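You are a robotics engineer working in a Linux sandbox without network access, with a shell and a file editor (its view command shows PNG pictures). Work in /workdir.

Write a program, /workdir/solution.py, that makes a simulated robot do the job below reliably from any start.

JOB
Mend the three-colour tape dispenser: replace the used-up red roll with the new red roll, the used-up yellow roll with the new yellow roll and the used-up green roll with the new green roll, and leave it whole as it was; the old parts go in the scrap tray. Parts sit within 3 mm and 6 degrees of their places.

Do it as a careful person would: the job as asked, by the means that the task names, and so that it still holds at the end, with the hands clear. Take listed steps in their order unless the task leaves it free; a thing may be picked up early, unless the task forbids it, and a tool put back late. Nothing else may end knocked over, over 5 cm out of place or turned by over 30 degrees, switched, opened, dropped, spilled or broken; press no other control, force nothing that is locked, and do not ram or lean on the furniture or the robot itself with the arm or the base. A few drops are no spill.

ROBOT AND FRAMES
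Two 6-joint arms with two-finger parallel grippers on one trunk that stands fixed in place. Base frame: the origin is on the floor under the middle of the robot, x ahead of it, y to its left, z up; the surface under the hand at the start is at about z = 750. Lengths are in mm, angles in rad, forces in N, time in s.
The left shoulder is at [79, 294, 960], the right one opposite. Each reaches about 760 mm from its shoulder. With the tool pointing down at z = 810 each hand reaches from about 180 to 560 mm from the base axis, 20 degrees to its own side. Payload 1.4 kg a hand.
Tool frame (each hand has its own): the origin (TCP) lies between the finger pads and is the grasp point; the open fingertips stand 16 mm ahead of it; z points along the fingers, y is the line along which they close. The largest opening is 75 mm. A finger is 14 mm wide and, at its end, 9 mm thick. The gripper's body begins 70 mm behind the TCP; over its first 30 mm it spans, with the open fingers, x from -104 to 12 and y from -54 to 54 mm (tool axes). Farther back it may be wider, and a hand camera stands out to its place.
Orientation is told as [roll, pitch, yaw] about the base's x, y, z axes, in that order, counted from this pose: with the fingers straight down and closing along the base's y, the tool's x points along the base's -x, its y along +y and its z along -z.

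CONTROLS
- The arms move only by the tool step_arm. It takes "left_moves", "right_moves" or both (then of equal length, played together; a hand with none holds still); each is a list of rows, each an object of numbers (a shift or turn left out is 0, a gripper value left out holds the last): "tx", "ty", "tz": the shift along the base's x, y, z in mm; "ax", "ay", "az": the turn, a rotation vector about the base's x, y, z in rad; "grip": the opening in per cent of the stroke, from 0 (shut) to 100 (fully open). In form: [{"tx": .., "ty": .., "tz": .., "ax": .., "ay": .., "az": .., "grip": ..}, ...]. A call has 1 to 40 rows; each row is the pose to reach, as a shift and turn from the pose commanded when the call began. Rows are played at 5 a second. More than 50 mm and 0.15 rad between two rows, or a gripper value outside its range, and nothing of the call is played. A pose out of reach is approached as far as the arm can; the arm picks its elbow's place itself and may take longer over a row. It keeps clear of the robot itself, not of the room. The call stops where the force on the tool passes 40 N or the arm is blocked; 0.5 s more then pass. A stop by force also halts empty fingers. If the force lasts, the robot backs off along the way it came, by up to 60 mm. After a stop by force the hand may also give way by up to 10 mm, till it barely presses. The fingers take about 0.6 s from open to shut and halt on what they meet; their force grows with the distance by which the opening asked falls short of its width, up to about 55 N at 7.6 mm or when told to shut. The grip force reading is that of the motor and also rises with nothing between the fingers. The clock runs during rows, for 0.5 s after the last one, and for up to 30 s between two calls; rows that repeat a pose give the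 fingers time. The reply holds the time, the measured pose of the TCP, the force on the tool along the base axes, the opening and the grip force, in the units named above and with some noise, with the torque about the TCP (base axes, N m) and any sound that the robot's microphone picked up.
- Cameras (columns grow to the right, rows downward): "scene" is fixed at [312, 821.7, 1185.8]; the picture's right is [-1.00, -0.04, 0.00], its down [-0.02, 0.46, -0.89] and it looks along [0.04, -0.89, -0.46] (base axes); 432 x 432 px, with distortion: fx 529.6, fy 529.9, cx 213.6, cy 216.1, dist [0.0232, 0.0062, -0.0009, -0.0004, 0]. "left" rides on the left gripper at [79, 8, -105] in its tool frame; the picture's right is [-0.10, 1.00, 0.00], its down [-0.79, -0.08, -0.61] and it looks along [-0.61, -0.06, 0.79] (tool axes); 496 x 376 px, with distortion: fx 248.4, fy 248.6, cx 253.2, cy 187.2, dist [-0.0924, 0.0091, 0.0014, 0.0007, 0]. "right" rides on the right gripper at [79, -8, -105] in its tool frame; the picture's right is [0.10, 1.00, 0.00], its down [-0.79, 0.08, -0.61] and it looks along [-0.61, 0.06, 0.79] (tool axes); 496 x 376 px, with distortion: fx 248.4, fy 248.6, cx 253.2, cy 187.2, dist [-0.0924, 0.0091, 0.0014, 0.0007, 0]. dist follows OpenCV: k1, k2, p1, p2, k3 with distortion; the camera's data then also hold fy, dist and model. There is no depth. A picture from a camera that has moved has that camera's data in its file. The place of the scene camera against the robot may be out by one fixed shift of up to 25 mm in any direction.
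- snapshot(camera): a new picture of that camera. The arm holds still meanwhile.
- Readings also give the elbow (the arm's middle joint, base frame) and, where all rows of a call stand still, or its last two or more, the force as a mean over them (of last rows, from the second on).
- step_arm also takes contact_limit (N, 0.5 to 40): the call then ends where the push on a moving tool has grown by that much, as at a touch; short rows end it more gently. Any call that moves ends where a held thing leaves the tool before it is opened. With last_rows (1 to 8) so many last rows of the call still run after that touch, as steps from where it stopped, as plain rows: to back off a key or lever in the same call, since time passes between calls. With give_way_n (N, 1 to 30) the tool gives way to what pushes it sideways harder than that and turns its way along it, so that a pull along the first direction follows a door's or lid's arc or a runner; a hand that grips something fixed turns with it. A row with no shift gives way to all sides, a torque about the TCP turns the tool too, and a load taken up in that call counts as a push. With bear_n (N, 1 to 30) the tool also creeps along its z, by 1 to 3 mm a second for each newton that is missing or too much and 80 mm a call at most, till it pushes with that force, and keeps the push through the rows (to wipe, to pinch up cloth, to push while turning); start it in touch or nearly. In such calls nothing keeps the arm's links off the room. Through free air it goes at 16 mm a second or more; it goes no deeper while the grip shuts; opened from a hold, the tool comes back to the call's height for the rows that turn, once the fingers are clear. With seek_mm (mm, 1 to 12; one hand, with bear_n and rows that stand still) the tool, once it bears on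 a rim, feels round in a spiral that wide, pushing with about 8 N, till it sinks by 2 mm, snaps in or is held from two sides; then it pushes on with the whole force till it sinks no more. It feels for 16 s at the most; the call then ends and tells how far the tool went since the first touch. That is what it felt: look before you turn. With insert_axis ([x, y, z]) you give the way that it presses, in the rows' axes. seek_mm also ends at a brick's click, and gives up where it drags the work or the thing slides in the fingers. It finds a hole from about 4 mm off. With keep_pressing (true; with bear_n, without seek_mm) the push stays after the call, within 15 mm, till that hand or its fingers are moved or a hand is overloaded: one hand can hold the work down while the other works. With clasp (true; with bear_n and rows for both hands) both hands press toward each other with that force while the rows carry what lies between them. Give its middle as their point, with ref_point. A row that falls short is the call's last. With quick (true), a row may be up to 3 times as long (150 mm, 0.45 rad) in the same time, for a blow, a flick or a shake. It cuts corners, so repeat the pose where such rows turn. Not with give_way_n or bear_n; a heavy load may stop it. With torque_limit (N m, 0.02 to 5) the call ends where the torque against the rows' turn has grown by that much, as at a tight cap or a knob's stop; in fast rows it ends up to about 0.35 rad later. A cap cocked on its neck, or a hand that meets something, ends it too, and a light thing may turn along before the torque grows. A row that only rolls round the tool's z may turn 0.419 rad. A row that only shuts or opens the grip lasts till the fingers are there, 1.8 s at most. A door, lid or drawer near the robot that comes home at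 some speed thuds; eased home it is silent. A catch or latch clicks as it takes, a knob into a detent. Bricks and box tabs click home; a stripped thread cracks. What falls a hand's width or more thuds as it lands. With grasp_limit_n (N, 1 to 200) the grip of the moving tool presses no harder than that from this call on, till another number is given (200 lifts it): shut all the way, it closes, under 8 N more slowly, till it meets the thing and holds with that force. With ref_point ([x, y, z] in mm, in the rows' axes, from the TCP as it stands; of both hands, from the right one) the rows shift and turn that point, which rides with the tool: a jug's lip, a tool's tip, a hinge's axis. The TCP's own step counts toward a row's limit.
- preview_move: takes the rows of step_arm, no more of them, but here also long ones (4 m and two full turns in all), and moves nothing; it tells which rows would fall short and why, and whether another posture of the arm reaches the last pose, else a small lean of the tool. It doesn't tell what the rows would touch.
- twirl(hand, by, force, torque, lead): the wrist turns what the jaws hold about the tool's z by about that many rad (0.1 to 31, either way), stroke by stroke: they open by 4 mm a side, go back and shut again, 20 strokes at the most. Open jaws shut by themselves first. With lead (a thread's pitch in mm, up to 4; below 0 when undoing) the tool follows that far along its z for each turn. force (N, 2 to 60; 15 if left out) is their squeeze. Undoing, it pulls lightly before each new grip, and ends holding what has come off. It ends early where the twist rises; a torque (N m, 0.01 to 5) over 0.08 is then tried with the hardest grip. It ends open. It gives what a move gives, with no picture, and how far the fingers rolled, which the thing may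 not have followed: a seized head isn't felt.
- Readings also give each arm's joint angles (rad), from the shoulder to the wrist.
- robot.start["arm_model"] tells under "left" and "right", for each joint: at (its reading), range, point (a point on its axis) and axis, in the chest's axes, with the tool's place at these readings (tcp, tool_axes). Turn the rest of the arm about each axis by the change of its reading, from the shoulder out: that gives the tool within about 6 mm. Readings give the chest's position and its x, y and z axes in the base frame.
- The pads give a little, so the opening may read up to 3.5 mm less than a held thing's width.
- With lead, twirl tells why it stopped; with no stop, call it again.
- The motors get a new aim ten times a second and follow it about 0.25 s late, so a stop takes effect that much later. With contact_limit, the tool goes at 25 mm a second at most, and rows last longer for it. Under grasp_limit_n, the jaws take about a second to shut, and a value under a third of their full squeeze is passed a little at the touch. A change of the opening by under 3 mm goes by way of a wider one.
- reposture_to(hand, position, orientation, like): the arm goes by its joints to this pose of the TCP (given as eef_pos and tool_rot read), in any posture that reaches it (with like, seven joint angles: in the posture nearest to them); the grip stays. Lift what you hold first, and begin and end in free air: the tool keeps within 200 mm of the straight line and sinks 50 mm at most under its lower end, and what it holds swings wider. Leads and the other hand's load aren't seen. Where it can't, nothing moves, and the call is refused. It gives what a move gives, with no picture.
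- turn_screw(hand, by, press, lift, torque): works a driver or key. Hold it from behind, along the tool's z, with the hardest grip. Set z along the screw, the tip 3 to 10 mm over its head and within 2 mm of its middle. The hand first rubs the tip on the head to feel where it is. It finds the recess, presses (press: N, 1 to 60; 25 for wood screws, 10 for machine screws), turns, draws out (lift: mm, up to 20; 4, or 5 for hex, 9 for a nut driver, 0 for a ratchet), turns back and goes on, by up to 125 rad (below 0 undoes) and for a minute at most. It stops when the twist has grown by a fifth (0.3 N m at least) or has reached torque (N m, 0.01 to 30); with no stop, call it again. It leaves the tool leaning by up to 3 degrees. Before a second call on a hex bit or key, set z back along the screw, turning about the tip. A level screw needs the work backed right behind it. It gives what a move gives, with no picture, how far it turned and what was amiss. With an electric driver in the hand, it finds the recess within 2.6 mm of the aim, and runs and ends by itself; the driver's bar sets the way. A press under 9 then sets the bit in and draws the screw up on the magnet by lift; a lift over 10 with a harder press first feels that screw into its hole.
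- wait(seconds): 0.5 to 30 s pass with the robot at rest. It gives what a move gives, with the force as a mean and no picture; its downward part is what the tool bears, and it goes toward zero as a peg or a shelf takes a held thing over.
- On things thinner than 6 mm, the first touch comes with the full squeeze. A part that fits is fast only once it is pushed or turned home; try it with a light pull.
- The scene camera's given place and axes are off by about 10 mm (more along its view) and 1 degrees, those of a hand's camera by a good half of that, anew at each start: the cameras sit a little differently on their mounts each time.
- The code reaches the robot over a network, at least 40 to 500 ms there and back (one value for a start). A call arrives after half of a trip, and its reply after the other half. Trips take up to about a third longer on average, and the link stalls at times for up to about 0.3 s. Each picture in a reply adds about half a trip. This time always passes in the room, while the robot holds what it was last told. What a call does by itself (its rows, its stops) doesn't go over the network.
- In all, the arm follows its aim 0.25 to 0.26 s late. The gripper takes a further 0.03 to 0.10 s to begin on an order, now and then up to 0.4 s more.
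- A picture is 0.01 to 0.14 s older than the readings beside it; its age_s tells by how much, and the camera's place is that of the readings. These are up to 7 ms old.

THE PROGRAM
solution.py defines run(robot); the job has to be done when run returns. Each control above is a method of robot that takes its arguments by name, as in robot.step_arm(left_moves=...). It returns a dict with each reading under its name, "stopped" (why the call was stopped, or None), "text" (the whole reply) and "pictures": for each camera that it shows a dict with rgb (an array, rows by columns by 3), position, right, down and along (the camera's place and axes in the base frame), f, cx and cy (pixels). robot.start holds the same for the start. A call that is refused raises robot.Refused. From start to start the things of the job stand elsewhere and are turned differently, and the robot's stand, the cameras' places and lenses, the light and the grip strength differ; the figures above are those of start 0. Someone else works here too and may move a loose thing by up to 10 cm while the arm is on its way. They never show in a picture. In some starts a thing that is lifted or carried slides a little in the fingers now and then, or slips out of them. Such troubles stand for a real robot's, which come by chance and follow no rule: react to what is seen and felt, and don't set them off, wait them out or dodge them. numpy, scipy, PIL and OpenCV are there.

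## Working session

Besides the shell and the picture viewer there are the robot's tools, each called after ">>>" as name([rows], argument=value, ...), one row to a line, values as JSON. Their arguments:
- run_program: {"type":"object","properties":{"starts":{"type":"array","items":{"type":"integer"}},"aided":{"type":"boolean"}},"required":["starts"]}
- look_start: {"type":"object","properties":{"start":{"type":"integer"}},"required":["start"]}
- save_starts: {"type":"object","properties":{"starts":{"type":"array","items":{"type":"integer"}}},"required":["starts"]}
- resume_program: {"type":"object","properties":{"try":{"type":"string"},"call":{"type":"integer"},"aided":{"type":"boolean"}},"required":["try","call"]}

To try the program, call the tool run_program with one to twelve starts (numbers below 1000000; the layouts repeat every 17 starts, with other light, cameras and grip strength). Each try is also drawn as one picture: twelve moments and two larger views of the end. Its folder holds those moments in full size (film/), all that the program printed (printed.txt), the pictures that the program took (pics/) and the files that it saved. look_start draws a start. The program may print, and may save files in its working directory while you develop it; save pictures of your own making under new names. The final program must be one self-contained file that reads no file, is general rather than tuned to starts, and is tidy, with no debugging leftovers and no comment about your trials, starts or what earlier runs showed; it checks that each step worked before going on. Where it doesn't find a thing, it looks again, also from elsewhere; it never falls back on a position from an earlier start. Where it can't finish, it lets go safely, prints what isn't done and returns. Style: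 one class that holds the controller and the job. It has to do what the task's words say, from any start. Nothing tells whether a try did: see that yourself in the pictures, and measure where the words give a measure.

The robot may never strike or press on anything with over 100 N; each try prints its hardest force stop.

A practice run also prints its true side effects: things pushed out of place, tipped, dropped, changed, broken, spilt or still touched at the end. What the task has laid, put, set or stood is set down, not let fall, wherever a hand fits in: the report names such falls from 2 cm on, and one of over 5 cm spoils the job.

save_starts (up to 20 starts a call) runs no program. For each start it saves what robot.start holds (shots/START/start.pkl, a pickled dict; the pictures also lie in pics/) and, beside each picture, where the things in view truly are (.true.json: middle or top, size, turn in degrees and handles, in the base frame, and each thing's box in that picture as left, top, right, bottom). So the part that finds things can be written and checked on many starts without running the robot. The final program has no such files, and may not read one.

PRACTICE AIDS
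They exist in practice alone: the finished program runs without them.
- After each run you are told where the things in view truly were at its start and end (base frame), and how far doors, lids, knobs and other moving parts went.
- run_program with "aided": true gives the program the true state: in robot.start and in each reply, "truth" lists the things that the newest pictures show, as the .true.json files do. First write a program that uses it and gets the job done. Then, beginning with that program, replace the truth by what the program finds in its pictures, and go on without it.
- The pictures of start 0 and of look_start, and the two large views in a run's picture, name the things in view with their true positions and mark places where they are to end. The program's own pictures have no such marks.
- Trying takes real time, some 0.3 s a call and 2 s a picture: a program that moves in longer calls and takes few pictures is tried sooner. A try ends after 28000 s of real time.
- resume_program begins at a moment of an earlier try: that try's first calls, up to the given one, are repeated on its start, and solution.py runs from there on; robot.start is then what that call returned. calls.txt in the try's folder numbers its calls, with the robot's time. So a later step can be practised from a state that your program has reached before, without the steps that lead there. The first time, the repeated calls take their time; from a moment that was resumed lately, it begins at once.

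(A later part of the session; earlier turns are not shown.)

```bash
cd /workdir; cat src/f_see.py
```

```text
    # ---------------------------------------------------------------------------- seeing

    def view_from(self, hand, picture):
        view = make_view(picture)
        view.hand, view.width = hand, hand.width
        view.q = solve(hand.arm, view.camera @ inverse(hand.mount))
        view.other = (hand.other.q, hand.other.width)
        return self.placed(view)

    def placed(self, view):
        """Give a hand's view its true place, and the hands that block it."""
        hand = view.hand
        view.camera = self.tool(hand, view.q) @ hand.camera
        other = inverse(view.camera) @ self.tool(hand.other, view.other[0])
        view.solids = (moved(inverse(hand.camera), hand_solids(view.width, 1.0)[:3])
                       + moved(other, hand_solids(view.other[1], 1.5)) + moved(inverse(view.camera), TRUNK[:1]))
        return view

    def snap(self, hand):
        return self.view_from(hand, self.robot.snapshot(camera=hand.name)["pictures"][hand.name])

    def look(self, hand):
        """Take a picture; measure what the hand holds, and learn the arm's errors where possible."""
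        view = self.snap(hand)
        hand.q, hand.read, hand.lead = view.q, forward(hand.arm, view.q)[0], np.zeros(6)
        blocked = []
        if hand.held:
            self.measure_held(hand, view)
            blocked = moved(inverse(hand.camera) @ hand.holds, solids_of(hand.held))
        view.solids += blocked
        view.dispenser = self.dispenser is not None and self.spot_dispenser(view, self.dispenser)
        if view.dispenser:
            self.learn(view, view.dispenser)
            self.placed(view).solids += blocked + moved(view.dispenser.T, DISPENSER_SOLIDS)
            self.dispenser = view.camera @ view.dispenser.T
        return view

    def measure_held(self, hand, view):
        """See how a thing lies between the pads; it may have slid or swung, or its spindle may have."""
        thing, fits = hand.held, []
        for swing in (0, -15, 15, -30, 30):
            guess = inverse(hand.camera) @ shift(Z * 10) @ spin(Y, swing) @ shift(Z * -10) @ hand.holds
            fits.append(fit(view, model_of(thing), guess, 12 if swing else 8, 0.15))
            if fits[0].score > 0.7:
                break
        found = self.with_spindle(view, thing, max(fits, key=lambda f: f.score + 0.15 * (f is fits[0])))
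        if found.score > 0.55:
            hand.holds = self.between_pads(hand.camera @ found.T)
            if found.spindle is None and from_nose(hand.holds):
                hand.holds = hand.holds @ spin(Y, 180)
            self.note_spindle(thing, found.spindle, self.tool(hand))
        elif hand.width < hand.gripped - 6:
            raise Trouble(f"the {thing.name} has left the {hand.name} hand")

    def spindle_states(self, thing, between=()):
        """How the spindle may lie in a thing: at home, pushed out, or not at all."""
        spindle, core = self.spindles[thing.colour], self.cores[thing.colour]
        lost = thing.radius == ROLL and core.spindle is None and spindle.place is None and not self.holder(spindle)
        if thing.radius == DRUM or thing.spindle is None and not lost:
            return [thing.spindle]
        return [0, *between, STANDS_OUT] + ([] if thing.fast and self.holder(thing) else [None])

    def with_spindle(self, view, thing, found):
        """The fit of a thing with its spindle as the view shows it; a change has to show clearly."""
        fits = []
        for spindle in self.spindle_states(thing, (3, 6, 10)):
            model = round_model(thing.colour, thing.radius, spindle)
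            other = found if spindle == thing.spindle else fit(view, model, found.T, 8, 0.15)
            other.place, other.spindle = view.camera @ other.T, spindle
            other.paint, _ = paint_match(view, thing.colour, parts_of(thing.radius, spindle), other.T)
            fits.append(other)
        fits = [f for f in fits if (f.spindle is None) == (thing.spindle is None)
                or f.paint > found.paint + 0.07 and f.score > found.score - 0.1]
        return max(fits, key=lambda f: agreement(f) + 0.12 * (f is found))

    def note_spindle(self, thing, spindle, place):
        before, thing.spindle, thing.fast = thing.spindle, spindle, thing.fast and spindle == 0
        if spindle is None and before is not None:
            self.spindles[thing.colour].hint = place[:3, 3]
            raise Trouble(f"the spindle has fallen out of the {thing.name}")
        if spindle is not None and before is None:
            raise Trouble(f"the spindle is in the {thing.name} after all")

    def measure(self, view, model, guess, slack, play, keep=3):
        found = fit(view, model, inverse(view.camera) @ guess, slack, play, keep)
        found.place = view.camera @ found.T
        return found

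    def best(self, view, model, guesses, slack, play, score, count):
        """The best of the fits from several guesses, if it is good enough."""
        fits = [self.measure(view, model, guess, slack, play, 2) for guess in guesses]
        return max((f for f in fits if f.score > score and f.count > count),
                   key=lambda f: f.score * f.count, default=None)

    def dispenser_model(self, _eye):
        filled = [moved(shift(X * BAY[colour]), solids_of(thing)) for colour, thing in self.bays.items() if thing]
        return DISPENSER_EDGES, sum(filled, DISPENSER_SOLIDS)

    def spot_dispenser(self, view, expected=None):
        found = None
        if expected is not None:
            found = self.best(view, self.dispenser_model, [expected], 10, 0.05, 0.66, 120)
        return found or self.best(view, self.dispenser_model, dispenser_guesses(view), 15, 0.08, 0.66, 200)

    def spot_tray(self, view):
        return self.best(view, tray_model, tray_guesses(view), 20, 0.06, 0.7, 45)

    def strange(self, view, thing, places):
        """The places that the view cannot owe to the dispenser's labels or to other known things."""
        if thing.radius == DRUM:
            known = [(self.place_of(other)[:3, 3], 26) for other in self.things
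                     if other is not thing and other.spindle is not None and self.place_of(other) is not None]
        else:
            known = [(apply(self.bay(thing.colour), label), 6) for label in LABELS]
            twin = (self.cores if thing.radius == ROLL else self.rolls)[thing.colour]
            known += [] if self.place_of(twin) is None else [(self.place_of(twin)[:3, 3], twin.radius)]
        eye = view.camera[:3, 3]
        return [place for place in places
                if all(norm(np.cross(at - eye, unit(place - eye))) > radius for at, radius in known)]

    def spot(self, view, thing, near, axes=ALL_AXES):
        """Find a thing however it has come to rest, with its spindle at home, pushed out or lost."""
        places = sorted(self.strange(view, thing, patches(view, thing)), key=lambda place: norm(place - near))
        eye, back, fits = view.camera[:3, 3], inverse(view.camera), []
        for place, spindle in product(places[:4], self.spindle_states(thing)):
            parts, model = parts_of(thing.radius, spindle), round_model(thing.colour, thing.radius, spindle)
            starts = []
            for axis, floor in product(axes, (TABLE, TABLE + 14, TABLE + AXLE_HEIGHT)):
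                at = eye + (place - eye) * (floor + resting_height(parts, axis) - eye[2]) / (place[2] - eye[2])
                on_ring = thing.radius == DRUM and floor == TABLE + 14 and any(
                    roll.place is not None and norm(roll.place[:2, 3] - at[:2]) < ROLL for roll in self.rolls.values())
                if on_ring or self.on_dispenser(at, 10 if floor > TABLE else -10) == (floor > TABLE):
                    if spindle is not None or axis[2] >= 0:
                        starts += sweep(view, model, back @ axis_pose(at, axis, X + Y / 3), 14, 1, rough=True)
            for start in sorted(starts, key=lambda start: -start.score)[:6]:
                found = track(view, model, start.T, 8, 0.25 if len(axes) > 1 else 0.05)
                found.paint, found.shown = paint_match(view, thing.colour, parts, found.T)
                found.place, found.spindle = view.camera @ found.T, spindle
                fits.append(found)
        return max((f for f in fits if agreement(f) > 0.42 and f.paint > 0.7 and f.shown > 0.6),
                   key=lambda f: f.score * f.count * f.paint ** 4, default=None)

    def on_dispenser(self, points, border=0):
        return (np.abs(apply(inverse(self.dispenser), points)[..., :2] - (0, 23)) < np.add((89, 77), border)).all(-1)

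    def learn(self, view, found):
        """Update the joint errors from a sight of the dispenser, which stands level on the desk."""
        hand, loads = view.hand, joint_loads(view.hand.arm, view.q)
        moved_since = np.diag(np.r_[np.zeros(36), 60, 60, 0.4] ** 2)
        for doubt in (self.doubt, self.doubt + moved_since):
            belief = self.belief
            for _ in range(3):
                tool, points, axes = forward(hand.arm, view.q + joint_errors(belief[hand.terms], loads))
                seen = tool @ hand.camera @ found.T
                stands = pose(turn(Z * belief[38]), (*belief[36:38], TABLE + AXLE_HEIGHT))
                miss = difference(seen, stands)
                J = np.r_[np.cross(axes, seen[:3, 3] - points).T, axes.T]
                H = np.zeros((6, 39))
                H[:, hand.terms] = np.c_[J, J * loads, J * np.tanh(loads / 0.1)]
                H[[0, 1, 5], [36, 37, 38]] = -1
                axes = np.kron(np.eye(2), (tool @ hand.camera)[:3, :3])
                S = (H @ doubt @ H.T + 4 * axes @ found.spread @ axes.T + J @ J.T * 0.0015 ** 2
                     + np.diag(np.repeat([0.5, 0.003], 3) ** 2))
                surprise = H @ (belief - self.belief) - miss
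                gain = doubt @ H.T @ np.linalg.inv(S)
                belief = self.belief + gain @ surprise
            if surprise @ np.linalg.solve(S, surprise) < 40:
                self.belief, self.doubt = belief, doubt - gain @ S @ gain.T
                return

    def viewpoints(self, hand, target, distances):
        """Poses of a hand, high above the desk, from which its camera sees a point over the fingers."""
        heading = target - hand.arm.points[0]
        for yaw, lean, side in sorted(lattice((90, 45), (25, 25), (20, 20)).tolist(), key=norm):
            for distance in distances:
                T = (spin(Z, np.degrees(np.arctan2(heading[1], heading[0])) + yaw) @ pose(DOWN)
                     @ spin(X, side) @ spin(Y, -lean - 5))
                T = shift(target - apply(T @ hand.camera, unit([0, -0.3, 1]) * distance)) @ T
                far_aside = in_side_walls(apply(T, hand_points())).any()
                crowded = norm(T[:2, 3] - self.tool(hand.other)[:2, 3]) < 260
                if self.lowest(hand, T) > SAFE_HEIGHT and not (far_aside or crowded) and self.reaches(hand, T):
                    yield T

    def look_around(self, point):
        """Views from above, first of a point and then ever farther from it; then all from elsewhere."""
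        targets = sorted(lattice((130, 130), (420, 210), (0, 1)) + MIDDLE, key=lambda p: norm(p - point))
        for skip in (0, 12):
            for target in [np.r_[point[:2], TABLE]] + targets:
                for hand in sorted(self.hands, key=lambda h: norm(h.arm.points[0] - target) + 150 * bool(h.held)):
                    self.park(hand.other)
                    poses = list(islice(self.viewpoints(hand, target, (270, 340)), skip + 1))
                    if poses:
                        self.travel(hand, poses[-1])
                        yield self.look(hand)
                        break

    def locate(self, view, thing):
        """Look for a resting thing where it was; tell whether the view shows it."""
        expected, upright = thing.place, thing.place[2, 0] > 0.99
        if upright:
            expected = axis_pose(expected[:3, 3], Z, expected[:3, 2])
        thing.hint = expected[:3, 3]
        found = self.measure(view, model_of(thing), expected, 16, 0.03 if upright else 0.15)
        found = self.with_spindle(view, thing, found)
        if agreement(found) < 0.55:
            other = self.spot(view, thing, thing.hint)
            found = other if other and agreement(other) > agreement(found) + 0.05 else found
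        if agreement(found) < (0.4 if thing.radius == DRUM else 0.24):
            return False
        self.note_place(view, thing, found, expected[:3, 2])
        return True

    def note_place(self, view, thing, found, up=Z + X / 9):
        """Note where a thing rests, and what has become of its spindle."""
        axis = found.place[:3, 0] * (-1 if found.spindle is None and found.place[2, 0] < -0.5 else 1)
        thing.place = axis_pose(found.place[:3, 3], axis, up)
        if thing.radius == DRUM:
            thing.place = at_rest(view.camera[:3, 3], thing.place, TABLE + TRAY.floor * self.in_tray(thing))
        self.note_spindle(thing, found.spindle, thing.place)
        if thing.radius > DRUM and thing.fast and self.in_bay(thing.colour, thing.place):
            self.bays[thing.colour], thing.place = thing, None

    def search(self, thing):
        """Find a thing whose place is not known. A doubtful sight counts only when no better one comes."""
        sights, roll, thing.sought = [], self.rolls[thing.colour], thing.sought + 1
        for count, view in enumerate(self.look_around(thing.hint) if thing.missed < 2 else ()):
            self.note_bare(view)
            if thing.radius == DRUM and roll.place is not None and count < 3:
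                found = self.spot(view, roll, roll.place[:3, 3])
                if found and found.spindle is not None and agreement(found) > 0.5:
                    self.note_place(view, roll, found)
            found = self.spot(view, thing, thing.hint)
            if found and (thing.radius > DRUM or agreement(found) > 0.57):
                sights.append((-agreement(found), (view, found)))
            if sights and agreement(cheapest(sights)[1]) > 0.66 - 0.05 * count / thing.sought:
                break
        if not sights:
            thing.missed += 1
            raise Trouble(f"the {thing.name} is nowhere to be seen")
        view, found = cheapest(sights)
        self.note_place(view, thing, found)

    def find_tray(self):
        for view in self.look_around(MIDDLE if self.tray is None else self.tray[:3, 3]):
            found = self.spot_tray(view)
            if found:
                return self.note_tray(view, found)
        raise Trouble("the scrap tray is nowhere to be seen")

    def follow_tray(self, view):
        found = self.measure(view, tray_model, self.tray, 20, 0.03)
        if found.score > 0.6:
            return self.note_tray(view, found)
        self.find_tray()
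        raise Trouble("the scrap tray was not where it had been")

    def note_tray(self, view, found):
        """Note where the scrap tray is, and what lies in it."""
        before, along = self.tray, found.place[:3, 0] * (1, 1, 0)
        self.tray = axis_pose(found.place[:3, 3], along if before is None or along @ before[:3, 0] > 0 else -along, Z)
        self.tray[2, 3] = (self.tray[2, 3] + TABLE) / 2
        for core in self.cores.values():
            if core.done:
                core.place = self.tray @ inverse(before) @ core.place
                found = self.measure(view, model_of(core), core.place, 16, 0.15)
                if found.score > 0.62 and found.count > 30:
                    core.place = found.place

    def calibrate(self, hand, views):
        """Look at the dispenser from unlike postures, to place the camera and learn the joints' errors."""
        middle = apply(self.dispenser, (0, 23, 0))
        choices = [(T, self.joints_for(hand, T)[0]) for T in self.viewpoints(hand, middle, (230, 320))]
        for _ in range(min(4, len(choices))):
            T, _ = max(choices, key=lambda c: min(norm((c[1] - v.q) * (2, 2, 1, 1, 1, 0.5)) for v in views))
            self.travel(hand, T)
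            views.append(self.snap(hand))
        self.park(hand)
        views.append(self.snap(hand))
        fits = []
        for view in views:
            view.solids = []
            fits.append(fit(view, finger_model(view.width), inverse(hand.camera), 14, 0.008))
        fits = sorted(fits, key=lambda f: -f.score * f.count)[:3]
        hand.camera = inverse(blend(blend(fits[0].T, fits[1].T, 0.5), fits[-1].T, 1 / 3))
        for view in views:
            found = self.spot_dispenser(self.placed(view), self.dispenser)
            if found:
                self.learn(view, found)
                self.dispenser = self.placed(view).camera @ found.T

    def note_bare(self, view):
        seen, bare = bare_cells(view)
        self.bare = np.clip(self.bare + 4.0 * bare - seen, -4, 8)

    def note_edges(self, view, thing):
        """Note what a close view shows beside a thing, where fingers might land."""
        view.solids = view.solids + moved(inverse(view.camera) @ thing.place, solids_of(thing))
        seen, sharp = sharp_cells(view)
        seen &= cells_near(thing.place[:3, 3], 70)
        self.edges[seen] = sharp[seen]

    def survey(self):
        """Find the dispenser, calibrate both arms on it, and note what else the views show."""
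        pictures = self.robot.start["pictures"]
        views = {hand.name: [self.view_from(hand, pictures[hand.name])] for hand in self.hands}
        first = chain(views["right"], views["left"], [make_view(pictures["scene"])], self.look_around(MIDDLE))
        found = next(filter(None, map(self.spot_dispenser, first)), None)
        if not found:
            raise Trouble("the dispenser is nowhere to be seen")
        self.dispenser = found.place
        self.belief[36:] = *found.place[:2, 3], np.arctan2(found.place[1, 0], found.place[0, 0])
        self.park(self.left)
        for hand in (self.right, self.left):
            self.calibrate(hand, views[hand.name])
        views = [self.placed(view) for view in views["left"] + views["right"]]

        def surest(fits):
            found = max(filter(None, fits), key=lambda f: f.score ** 2 * f.count / f.T[2, 3], default=None)
            return found and found.place
        tray = surest(self.spot_tray(view) for view in views)
        self.tray = None if tray is None else axis_pose((*tray[:2, 3], TABLE), tray[:3, 0] * (1, 1, 0), Z)
        for roll in self.rolls.values():
            roll.place = surest(self.spot(view, roll, roll.hint, [Z]) for view in views)
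        for view in views:
            self.note_bare(view)
        if self.tray is None:
            self.attempt(self.find_tray)
```

```bash
cd /workdir; ./S2 35:186 30; ./S2 35:191 40
```

```text
#### runs/035_start186
[81] spot v81 new red roll FOUND [488.3 -82.7 758.8] ax[ -4 -2 100] sp 15.0 0.73/114 paint 0.86
[92] DROP new red roll loose row 10/17 [428.3 42. 903.1]
[99] spot v99 new red roll FOUND [452.9 41.7 758.2] ax[ 0 1 100] sp None 0.84/162 paint 0.98
[99] RECOVER the spindle has fallen out of the new red roll
[105] spot v105 new red roll FOUND [452.4 42. 758.1] ax[ 0 1 100] sp None 0.84/163 paint 0.99
[105] spot v105 spindle of the red roll FOUND [414.9 -4.2 776.1] ax[ 3 -6 -100] sp 0 0.88/64 paint 0.97
[114] == set_aside left
[125] RECOVER the spindle of the red roll is not where it was
[138] == set_aside left
[148] spot v148 new red roll FOUND [464.2 -17.5 760.7] ax[ 0 1 100] sp None 0.79/156 paint 0.98
[150] spot v150 new red roll FOUND [463.4 -16. 760.9] ax[ -2 0 100] sp None 0.79/138 paint 0.98
[152] spot v152 new red roll FOUND [465.2 -15.7 760.2] ax[ 0 0 100] sp None 0.78/155 paint 0.98
[154] spot v154 spindle of the red roll FOUND [366.1 -14.9 780.2] ax[ 24 -38 -89] sp 0 0.65/35 paint 0.94
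[162] spot v162 spindle of the red roll FOUND [526.5 430.9 771.6] ax[79 61 -1] sp 0 0.93/69 paint 0.93
[327] DROP new yellow roll loose row 9/22 [ 449.8 -176.4 906.8]
[333] spot v333 new yellow roll FOUND [ 455.7 -208.4 760. ] ax[ -2 3 100] sp None 0.65/125 paint 0.81
[335] spot v335 new yellow roll FOUND [ 454.8 -209. 761.6] ax[ 0 6 100] sp None 0.71/102 paint 0.88
[337] spot v337 new yellow roll FOUND [ 453.1 -210.7 771.1] ax[ 0 -1 -100] sp 0 0.72/113 paint 0.85
[339] RECOVER the spindle has fallen out of the new yellow roll
[345] spot v345 spindle of the yellow roll FOUND [ 458.8 -216.7 784.8] ax[ -7 -2 -100] sp 0 0.91/67 paint 0.91
[352] RECOVER the right hand does not get hold of the spindle of the yellow roll
[355] !!  row 1 (right hand): the held thing left the tool
[360] spot v360 new yellow roll FOUND [ 456.7 -219. 760.6] ax[ 0 1 100] sp None 0.67/132 paint 0.87
[368] RECOVER the right hand does not get hold of the new yellow roll
[375] spot v375 new yellow roll FOUND [ 455.6 -215.9 762. ] ax[ -1 1 100] sp None 0.64/124 paint 0.86
[377] spot v377 new yellow roll FOUND [ 454.6 -217.2 761.1] ax[ 0 1 100] sp None 0.64/126 paint 0.86
[384] RECOVER the right hand does not get hold of the new yellow roll
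[392] spot v392 new yellow roll FOUND [ 460.6 -212.9 761.5] ax[ 0 1 100] sp None 0.61/120 paint 0.87
[403] == set_aside right
[413] RECOVER the spindle of the yellow roll is not where it was
#### runs/035_start191
[36] == set_aside right
[108] DROP new red roll loose row 13/14 [325.7 106.2 912.4]
[115] spot v115 new red roll FOUND [323.7 115.6 770.8] ax[-42 -2 91] sp 0 0.81/138 paint 0.95
[119] state v119 new red roll 0->6 0.90/137 paint 0.96 (was 0.79 0.94)
[186] == set_aside right
[259] DROP new yellow roll loose row 9/12 [326.2 109.1 914.7]
[266] spot v266 new yellow roll FOUND [321.6 77.4 758.2] ax[ -1 0 100] sp None 0.90/176 paint 0.99
[266] RECOVER the spindle has fallen out of the new yellow roll
[272] spot v272 new yellow roll FOUND [321.3 77.1 758.2] ax[ -1 1 100] sp None 0.89/172 paint 0.99
[275] spot v275 new yellow roll FOUND [320.8 79.9 759.6] ax[ -2 0 100] sp None 0.84/131 paint 0.99
[277] spot v277 new yellow roll FOUND [321.5 78.8 759.3] ax[ -1 0 100] sp None 0.80/156 paint 0.99
[277] spot v277 spindle of the yellow roll FOUND [264. 132. 783.8] ax[ -5 25 -97] sp 0 0.69/50 paint 0.97
[280] spot v280 spindle of the yellow roll FOUND [260.7 147.2 764.9] ax[-25 90 35] sp 0 0.97/70 paint 0.96
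[330] RECOVER the right hand does not get hold of the new yellow roll
[361] RECOVER the left hand closed to 50.3 mm at the new yellow roll
[380] RECOVER the left hand closed to 43.1 mm at the new yellow roll
[384] == set_aside right
[563] DROP new green roll fast row 9/25 [389.2 66.8 904. ]
[577] spot v577 new green roll FOUND [420.1 25.4 801.3] ax[-30 43 -85] sp 15.0 0.73/102 paint 0.94
[584] spot v584 new green roll FOUND [412.3 38.6 816.3] ax[ 30 -41 86] sp 0 0.54/97 paint 0.94
[592] state v592 new green roll 15.0->0 0.58/68 paint 0.80 (was 0.54 0.66)
[592] == set_aside right
[684] RECOVER the new green roll does not sit in its bay
[760] RECOVER the left hand does not get hold of the new green roll
[851] ABORT too many recoveries
[851] UNFINISHED
```

```bash
cd /workdir; ./G 35:186 395 520 150 | grep -v "  settle\|  measure" | head -90; cat runs/035_start186/printed.txt | uniq -c | head -40
```

```text
[396] approach right to 0 err [1.3 0.7 4.8] q3 1.74
[399] settle right 3 calls err [1.9 0.4 4. ] 0.4deg False
[400] shut right for 54.0 w 52.2 True other moved 
[403] held new yellow roll 0.52/94 [ 4.7 0. 14.8] ax[-26 1 -97] was [ 3.7 -0. 14.5] ax[-26 0 -96] w 52.3 sp None
[403] == set_aside right
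[405] held new yellow roll 0.54/98 [ 4.7 0. 15.2] ax[-27 2 -96] was [ 3.7 -0. 14.5] ax[-26 0 -96] w 52.3 sp None
[405] == put_down right
[409] approach right to 1 err [-1. -0.3 -0.5] q3 1.64
[411] == pick right spindle of the yellow roll
[413] measure v413 0.07/5 [ 473.3 -217.4 786.5] ax[ -4 1 -100] off [18.8 0.6 4.7] 1.1deg
[413] state v413 spindle of the yellow roll 0->0 0.07/5 paint 0.00 (was 0.07 0.00)
[413] spot v413 spindle of the yellow roll none [533.6 -30.8 775.3] ax[ 12 -45 88] sp 0 0.45/17 paint 0.91
[413] RECOVER the spindle of the yellow roll is not where it was
[417] == thread yellow
[417] == search spindle of the yellow roll
[419] spot v419 new yellow roll FOUND [ 436.2 -100. 762. ] ax[ -2 1 100] sp None 0.63/123 paint 0.86
[419] spot v419 spindle of the yellow roll FOUND [446.5 -98. 784.7] ax[ -9 -10 -99] sp 0 0.79/58 paint 0.90
[421] spot v421 new yellow roll FOUND [434.9 -98.4 762.4] ax[ -3 1 100] sp None 0.83/104 paint 0.95
[421] spot v421 spindle of the yellow roll none [439. -99.6 774.2] ax[ 71 31 -63] sp 0 0.66/25 paint 0.80
[421] == pick left spindle of the yellow roll
[425] measure v425 0.73/51 [448.6 -99.8 789.1] ax[ -2 -17 -99] off [ 2.1 -1.8 4.3] 5.5deg
[425] spot v425 spindle of the yellow roll FOUND [446.8 -96.9 786.9] ax[-25 3 -97] sp 0 0.90/66 paint 0.93
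[427] measure v427 0.87/58 [445.6 -96.8 789.7] ax[-19 5 -98] off [-1.1 0.1 2.8] 3.6deg
[431] approach left to 0 err [0.2 0.3 0.7] q3 1.06
[432] shut left for 25.0 w 23.6 True other moved 
[434] held spindle of the yellow roll 0.83/30 [-7.1 -0.6 12.4] ax[-72 -2 70] was [-6. -0. 14.2] ax[-83 0 55] w 23.6 sp 0
[434] == hand_over left
[434] meeting None
[434] == set_aside left
[434] == hand_over left
[434] meeting None
[434] RECOVER a place is out of the left hand's reach
[438] == thread yellow
[438] == hand_over left
[438] meeting None
[438] == set_aside left
[438] == hand_over left
[438] meeting None
[438] RECOVER a place is out of the left hand's reach
[441] == set_aside left
[441] == hand_over left
[441] meeting None
[441] RECOVER a place is out of the left hand's reach
[446] == set_aside left
[446] == hand_over left
[446] meeting None
[446] RECOVER a place is out of the left hand's reach
[449] == share_work new green roll
[449] keeper left
[449] == draw_spindle green
[449] == set_aside left
[449] == hand_over left
[449] meeting None
[449] RECOVER a place is out of the left hand's reach
[452] == draw_spindle green
[452] == set_aside left
[452] == hand_over left
[452] meeting None
[452] RECOVER a place is out of the left hand's reach
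[455] == draw_spindle green
[455] == set_aside left
[455] == hand_over left
[455] meeting None
[455] RECOVER a place is out of the left hand's reach
[458] == draw_spindle green
[458] == set_aside left
[458] == hand_over left
[458] meeting None
[458] RECOVER a place is out of the left hand's reach
[458] ABORT too many recoveries
[458] UNFINISHED
[458] cpu 316.490990825
      1 forced drop
      1 the spindle has fallen out of the new red roll
      1 the spindle of the red roll is not where it was
      1 forced drop
      1 the spindle has fallen out of the new yellow roll
      1 the right hand does not get hold of the spindle of the yellow roll
      2 the right hand does not get hold of the new yellow roll
      1 the spindle of the yellow roll is not where it was
      8 a place is out of the left hand's reach
```

```bash
cd /workdir; ./G 35:191 560 780 150 | grep -v "  settle\|  approach" | head -120; cat runs/035_start191/printed.txt | uniq -c | tail -12
```

```text
[561] held new green roll 0.86/128 [-2.3 -0.1 9.7] ax[ 96 -1 -28] was [-2.3 -0.1 9.9] ax[ 96 0 -29] w 51.6 sp 0
[561] == seat green
[563] DROP new green roll fast row 9/25 [389.2 66.8 904. ]
[563] RECOVER forced drop
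[567] == seat green
[567] == search new green roll
[569] spot v569 new green roll none [411.6 39.1 818.9] ax[-23 35 -91] sp 0 0.77/61 paint 0.93
[572] spot v572 new green roll none [409.1 36.2 821.1] ax[ 37 -47 80] sp 0 0.86/97 paint 0.85
[574] spot v574 new green roll none [432.8 54. 797. ] ax[ 25 -46 85] sp 0 0.94/58 paint 0.90
[577] spot v577 new green roll FOUND [420.1 25.4 801.3] ax[-30 43 -85] sp 15.0 0.73/102 paint 0.94
[577] == pick right new green roll
[581] measure v581 0.62/98 [410.9 41. 814. ] ax[-31 45 -84] off [-9.1 15.6 12.7] 1.2deg
[581] state v581 new green roll 15.0->15.0 0.62/98 paint 0.76 (was 0.62 0.76)
[581] spot v581 new green roll none [407.2 46.4 814.2] ax[-16 39 -91] sp 15.0 0.40/70 paint 0.78
[584] measure v584 0.71/105 [412.5 38.7 815.5] ax[-33 43 -84] off [ 1.5 -2.3 1.5] 1.2deg
[584] spot v584 new green roll FOUND [412.3 38.6 816.3] ax[ 30 -41 86] sp 0 0.54/97 paint 0.94
[588] approach right to 0 err [-1.4 -0.6 -0.2] q3 1.32
[589] settle right 1 calls err [-0.5 -0.1 -0.9] 0.4deg True
[590] shut right for 54.0 w 53.2 True other moved 
[592] state v592 new green roll 15.0->0 0.58/68 paint 0.80 (was 0.54 0.66)
[592] held new green roll 0.58/68 [-5. -0.5 11.6] ax[97 2 23] was [-2.4 0. 9.4] ax[97 0 23] w 53.2 sp 0
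[592] == hand_over right
[592] meeting None
[592] == set_aside right
[595] held new green roll 0.66/78 [-4.9 1. 11.5] ax[97 -3 23] was [-5. -0.5 11.6] ax[97 0 23] w 53.2 sp 0
[595] == put_down right
[599] approach right to 1 err [ 0.1 0.1 -0.2] q3 1.84
[601] == pick left new green roll
[605] measure v605 0.74/129 [321. -74.5 777. ] ax[ 48 -88 -1] off [ 9. -2.5 0. ] 1.8deg
[609] approach left to 0 err [ 1. -0. 0.1] q3 1.66
[610] shut left for 54.0 w 51.4 True other moved 
[612] held new green roll 0.58/94 [-1.3 -0.1 7.1] ax[-93 -1 38] was [-1.9 -0. 8.9] ax[-92 0 39] w 51.4 sp 0
[612] == hand_over left
[612] meeting ('[330. -50. 905.] ax[ 20 -74 64]', 'room 0.8 body 7.7 grip', '[-0. -0. 12.] ax[-26 0 -97]', 'q', array([ 0.8, 0.2, 2.3, -0.4, 1.1, -0.3
[612] == meet left
[614] held new green roll 0.50/80 [-1.3 -0.1 7.2] ax[-93 -1 37] was [-1.3 -0.1 7.1] ax[-93 0 38] w 51.4 sp 0
[616] measure v616 0.72/107 [328.5 -49.6 899.9] ax[ 20 -75 63] off [-2.4 2. -6.8] 1.4deg
[618] approach right to 26 err [ 0.2 -1.4 1. ] q3 2.11
[619] measure v619 0.67/96 [329. -49.7 901.2] ax[ 20 -75 63] off [ 0.4 -0.1 1.3] 0.1deg
[623] approach right to 0 err [ 2.9 -1.2 1.5] q3 2.17
[625] settle right 2 calls err [ 0.9 -0.7 -0.8] 0.4deg True
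[626] shut right for 54.0 w 53.0 True other moved [-3.2 1.8 -3.3]
[629] held new green roll 0.74/111 [ 1.3 0.2 15.7] ax[-25 0 -97] was [-1.3 -0. 10.9] ax[-26 0 -97] w 53.0 sp 0
[629] == hand_over right
[629] meeting ('[330. 110. 905.] ax[-35 -35 87]', 'room 5.6 body 8.6 grip', '[-0.5 0. 10.7] ax[ 92 0 -39]', 'q', array([1. , 0.4, 1.8, 0.4, 1.9, 1. ])
[629] == meet right
[632] held new green roll 0.74/111 [ 1.9 0.1 15.3] ax[-26 0 -96] was [ 1.3 0.2 15.7] ax[-25 0 -97] w 53.0 sp 0
[634] measure v634 1.00/47 [320.3 104.3 893.5] ax[-32 -35 88] off [-3. -2.6 -8.1] 0.6deg
[636] approach left to 26 err [ 0.1 0.4 -0.4] q3 2.14
[637] measure v637 0.00/0 [320. 106.3 897. ] ax[-32 -35 88] off [ 0. 0. -0.] 0.0deg
[641] approach left to 0 err [ 0. -0.7 1.3] q3 2.20
[642] shut left for 54.0 w 51.8 True other moved [-0.3 0.3 0. ]
[645] held new green roll 0.63/85 [-0.3 -0.1 8.3] ax[ 92 1 -38] was [-1.4 0. 10.2] ax[ 92 0 -39] w 51.8 sp 0
[645] == push_home new green roll
[645] meeting ('[320. 107.5 898.3] ax[-32 -35 88]', 'room 5.4 body 14.9 grip', '[ 5.4 0. 33.7] ax[-29 0 -96]', 'q', array([0.2, 0.2, 2.2, 0.6, 0.8, 1.
[645] == meet left
[647] measure v647 0.68/99 [321. 107. 902.] ax[-31 -36 88] off [ 1. -0.5 3.7] 0.7deg
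[649] approach right to 26 err [-0.3 -0.5 0.2] q3 1.75
[650] measure v650 0.65/93 [323.1 106.3 901.6] ax[-31 -37 87] off [ 2.1 -0.7 -0.4] 0.6deg
[654] approach right to 0 err [-1.5 -0.6 -0.6] q3 1.78
[656] settle right 2 calls err [ 0.7 0.4 -0.2] 0.1deg True
[659] !! step_arm None ['right hand out of reach, approached as far as the arm can: row 2 (row 2: the arm would meet the other arm; short by 5.0 mm an
[660] !! step_arm None ['right hand out of reach, approached as far as the arm can: row 1 (row 1: the arm would meet the other arm; short by 3.0 mm an
[661] !! step_arm None ['right hand out of reach, approached as far as the arm can: row 1 (row 1: the arm would meet the other arm; short by 4.0 mm an
[662] !! step_arm None ['right hand out of reach, approached as far as the arm can: row 1 (row 1: the arm would meet the other arm; short by 4.0 mm an
[664] state v664 new green roll 0->0 0.62/93 paint 0.66 (was 0.62 0.66)
[664] held new green roll 0.62/93 [-0.4 -0.1 8.3] ax[ 92 1 -38] was [-0.3 -0.1 8.3] ax[ 92 0 -38] w 51.8 sp 0
[664] == seat green
[668] state v668 new green roll 0->0 0.70/105 paint 0.61 (was 0.70 0.61)
[668] held new green roll 0.70/105 [-0.6 -0.1 8.6] ax[ 92 1 -39] was [-0.4 -0.1 8.3] ax[ 92 0 -38] w 51.8 sp 0
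[670] approach left to 38 err [-0.4 -0.4 0.1] q3 1.04
[671] state v671 new green roll 0->0 0.64/96 paint 0.61 (was 0.64 0.61)
[671] held new green roll 0.64/96 [-0.4 -0.1 8.3] ax[ 92 1 -38] was [-0.6 -0.1 8.6] ax[ 92 0 -39] w 51.8 sp 0
[677] approach left to 14 err [ 1.3 -0.6 0.4] q3 1.06
[681] approach left to 0 err [-0.1 0.2 1. ] q3 1.11
[684] == inspect new green roll
[684] measure v684 0.92/71 [468.7 -9.7 790.4] ax[-14 99 3] off [-1.9 0. -5. ] 1.6deg
[684] RECOVER the new green roll does not sit in its bay
[688] == seat green
[688] == pick left new green roll
[690] measure v690 0.95/76 [466.9 -11.6 790.4] ax[-14 99 4] off [-1.7 -1.8 0. ] 0.5deg
[694] approach left to 0 err [ 0.4 0.4 -0. ] q3 1.13
[695] shut left for 54.0 w 51.7 True other moved 
[697] state v697 new green roll 0->0 0.63/90 paint 0.63 (was 0.63 0.63)
[697] held new green roll 0.63/90 [-1.4 -0.2 13.5] ax[ 96 0 -29] was [-2.9 -0. 12.8] ax[ 95 0 -32] w 51.7 sp 0
[699] state v699 new green roll 0->0 0.67/95 paint 0.62 (was 0.67 0.62)
[699] held new green roll 0.67/95 [-1.5 -0.3 13.8] ax[ 96 0 -29] was [-1.4 -0.2 13.5] ax[ 96 0 -29] w 51.6 sp 0
[701] approach left to 38 err [0.7 0.1 2.9] q3 1.01
[702] state v702 new green roll 0->0 0.67/96 paint 0.63 (was 0.67 0.63)
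[702] held new green roll 0.67/96 [-1.5 -0.3 13.7] ax[ 96 0 -29] was [-1.5 -0.3 13.8] ax[ 96 0 -29] w 51.6 sp 0
[708] approach left to 14 err [-1.3 0.1 -1.3] q3 1.06
[712] approach left to 0 err [ 1.3 -1.1 1.9] q3 1.09
[715] == inspect new green roll
[715] measure v715 0.98/82 [468.5 -11.8 790.4] ax[-15 99 4] off [-1.7 -1.3 -4.9] 1.8deg
[715] RECOVER the new green roll does not sit in its bay
[719] == seat green
[719] == pick left new green roll
[721] measure v721 0.99/82 [468.1 -12.2 790.6] ax[-15 99 4] off [-0.4 -0.4 0.2] 0.4deg
[725] approach left to 0 err [ 0.9 -1.2 0.7] q3 1.12
[726] settle left 1 calls err [ 0.9 -0.7 0.2] 0.6deg True
[727] shut left for 54.0 w 51.3 True other moved 
[729] state v729 new green roll 0->0 0.62/88 paint 0.63 (was 0.62 0.63)
[729] held new green roll 0.62/88 [-3.4 -0. 13.7] ax[ 96 0 -29] was [-2.8 0. 12.9] ax[ 95 0 -33] w 51.9 sp 0
[731] state v731 new green roll 0->0 0.65/94 paint 0.63 (was 0.65 0.63)
[731] held new green roll 0.65/94 [-3.5 -0. 13.9] ax[ 96 -1 -29] was [-3.4 -0. 13.7] ax[ 96 0 -29] w 51.9 sp 0
[733] approach left to 38 err [ 1.4 -0.6 4.3] q3 1.03
[734] state v734 new green roll 0->0 0.63/90 paint 0.63 (was 0.63 0.63)
[734] held new green roll 0.63/90 [-3.5 -0. 13.9] ax[ 96 -1 -29] was [-3.5 -0. 13.9] ax[ 96 0 -29] w 51.9 sp 0
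[740] approach left to 14 err [-0.6 -0.1 1.3] q3 1.09
[744] approach left to 0 err [-1.1 0.2 -2.5] q3 1.13
[747] == inspect new green roll
[747] measure v747 0.86/76 [456.6 -11.8 789.7] ax[-13 99 4] off [-12.8 0.1 -5.8] 1.9deg
[747] RECOVER the new green roll does not sit in its bay
[751] == seat green
[751] == pick left new green roll
[753] measure v753 0.82/75 [457.8 -11. 789.4] ax[-13 99 4] off [ 1.2 0.8 -0.3] 0.1deg
[757] approach left to 0 err [ 1.1 0.3 11. ] q3 1.15
[760] settle left 3 calls err [ 0.1 -0.7 8.7] 0.9deg False
[760] RECOVER the left hand does not get hold of the new green roll
[767] == share_work new red roll
      2 forced drop
      1 the spindle has fallen out of the new yellow roll
      1 the right hand does not get hold of the new yellow roll
      1 the left hand closed to 50.3 mm at the new yellow roll
      1 the left hand closed to 43.1 mm at the new yellow roll
      1 forced drop
      3 the new green roll does not sit in its bay
      7 the left hand does not get hold of the new green roll
```

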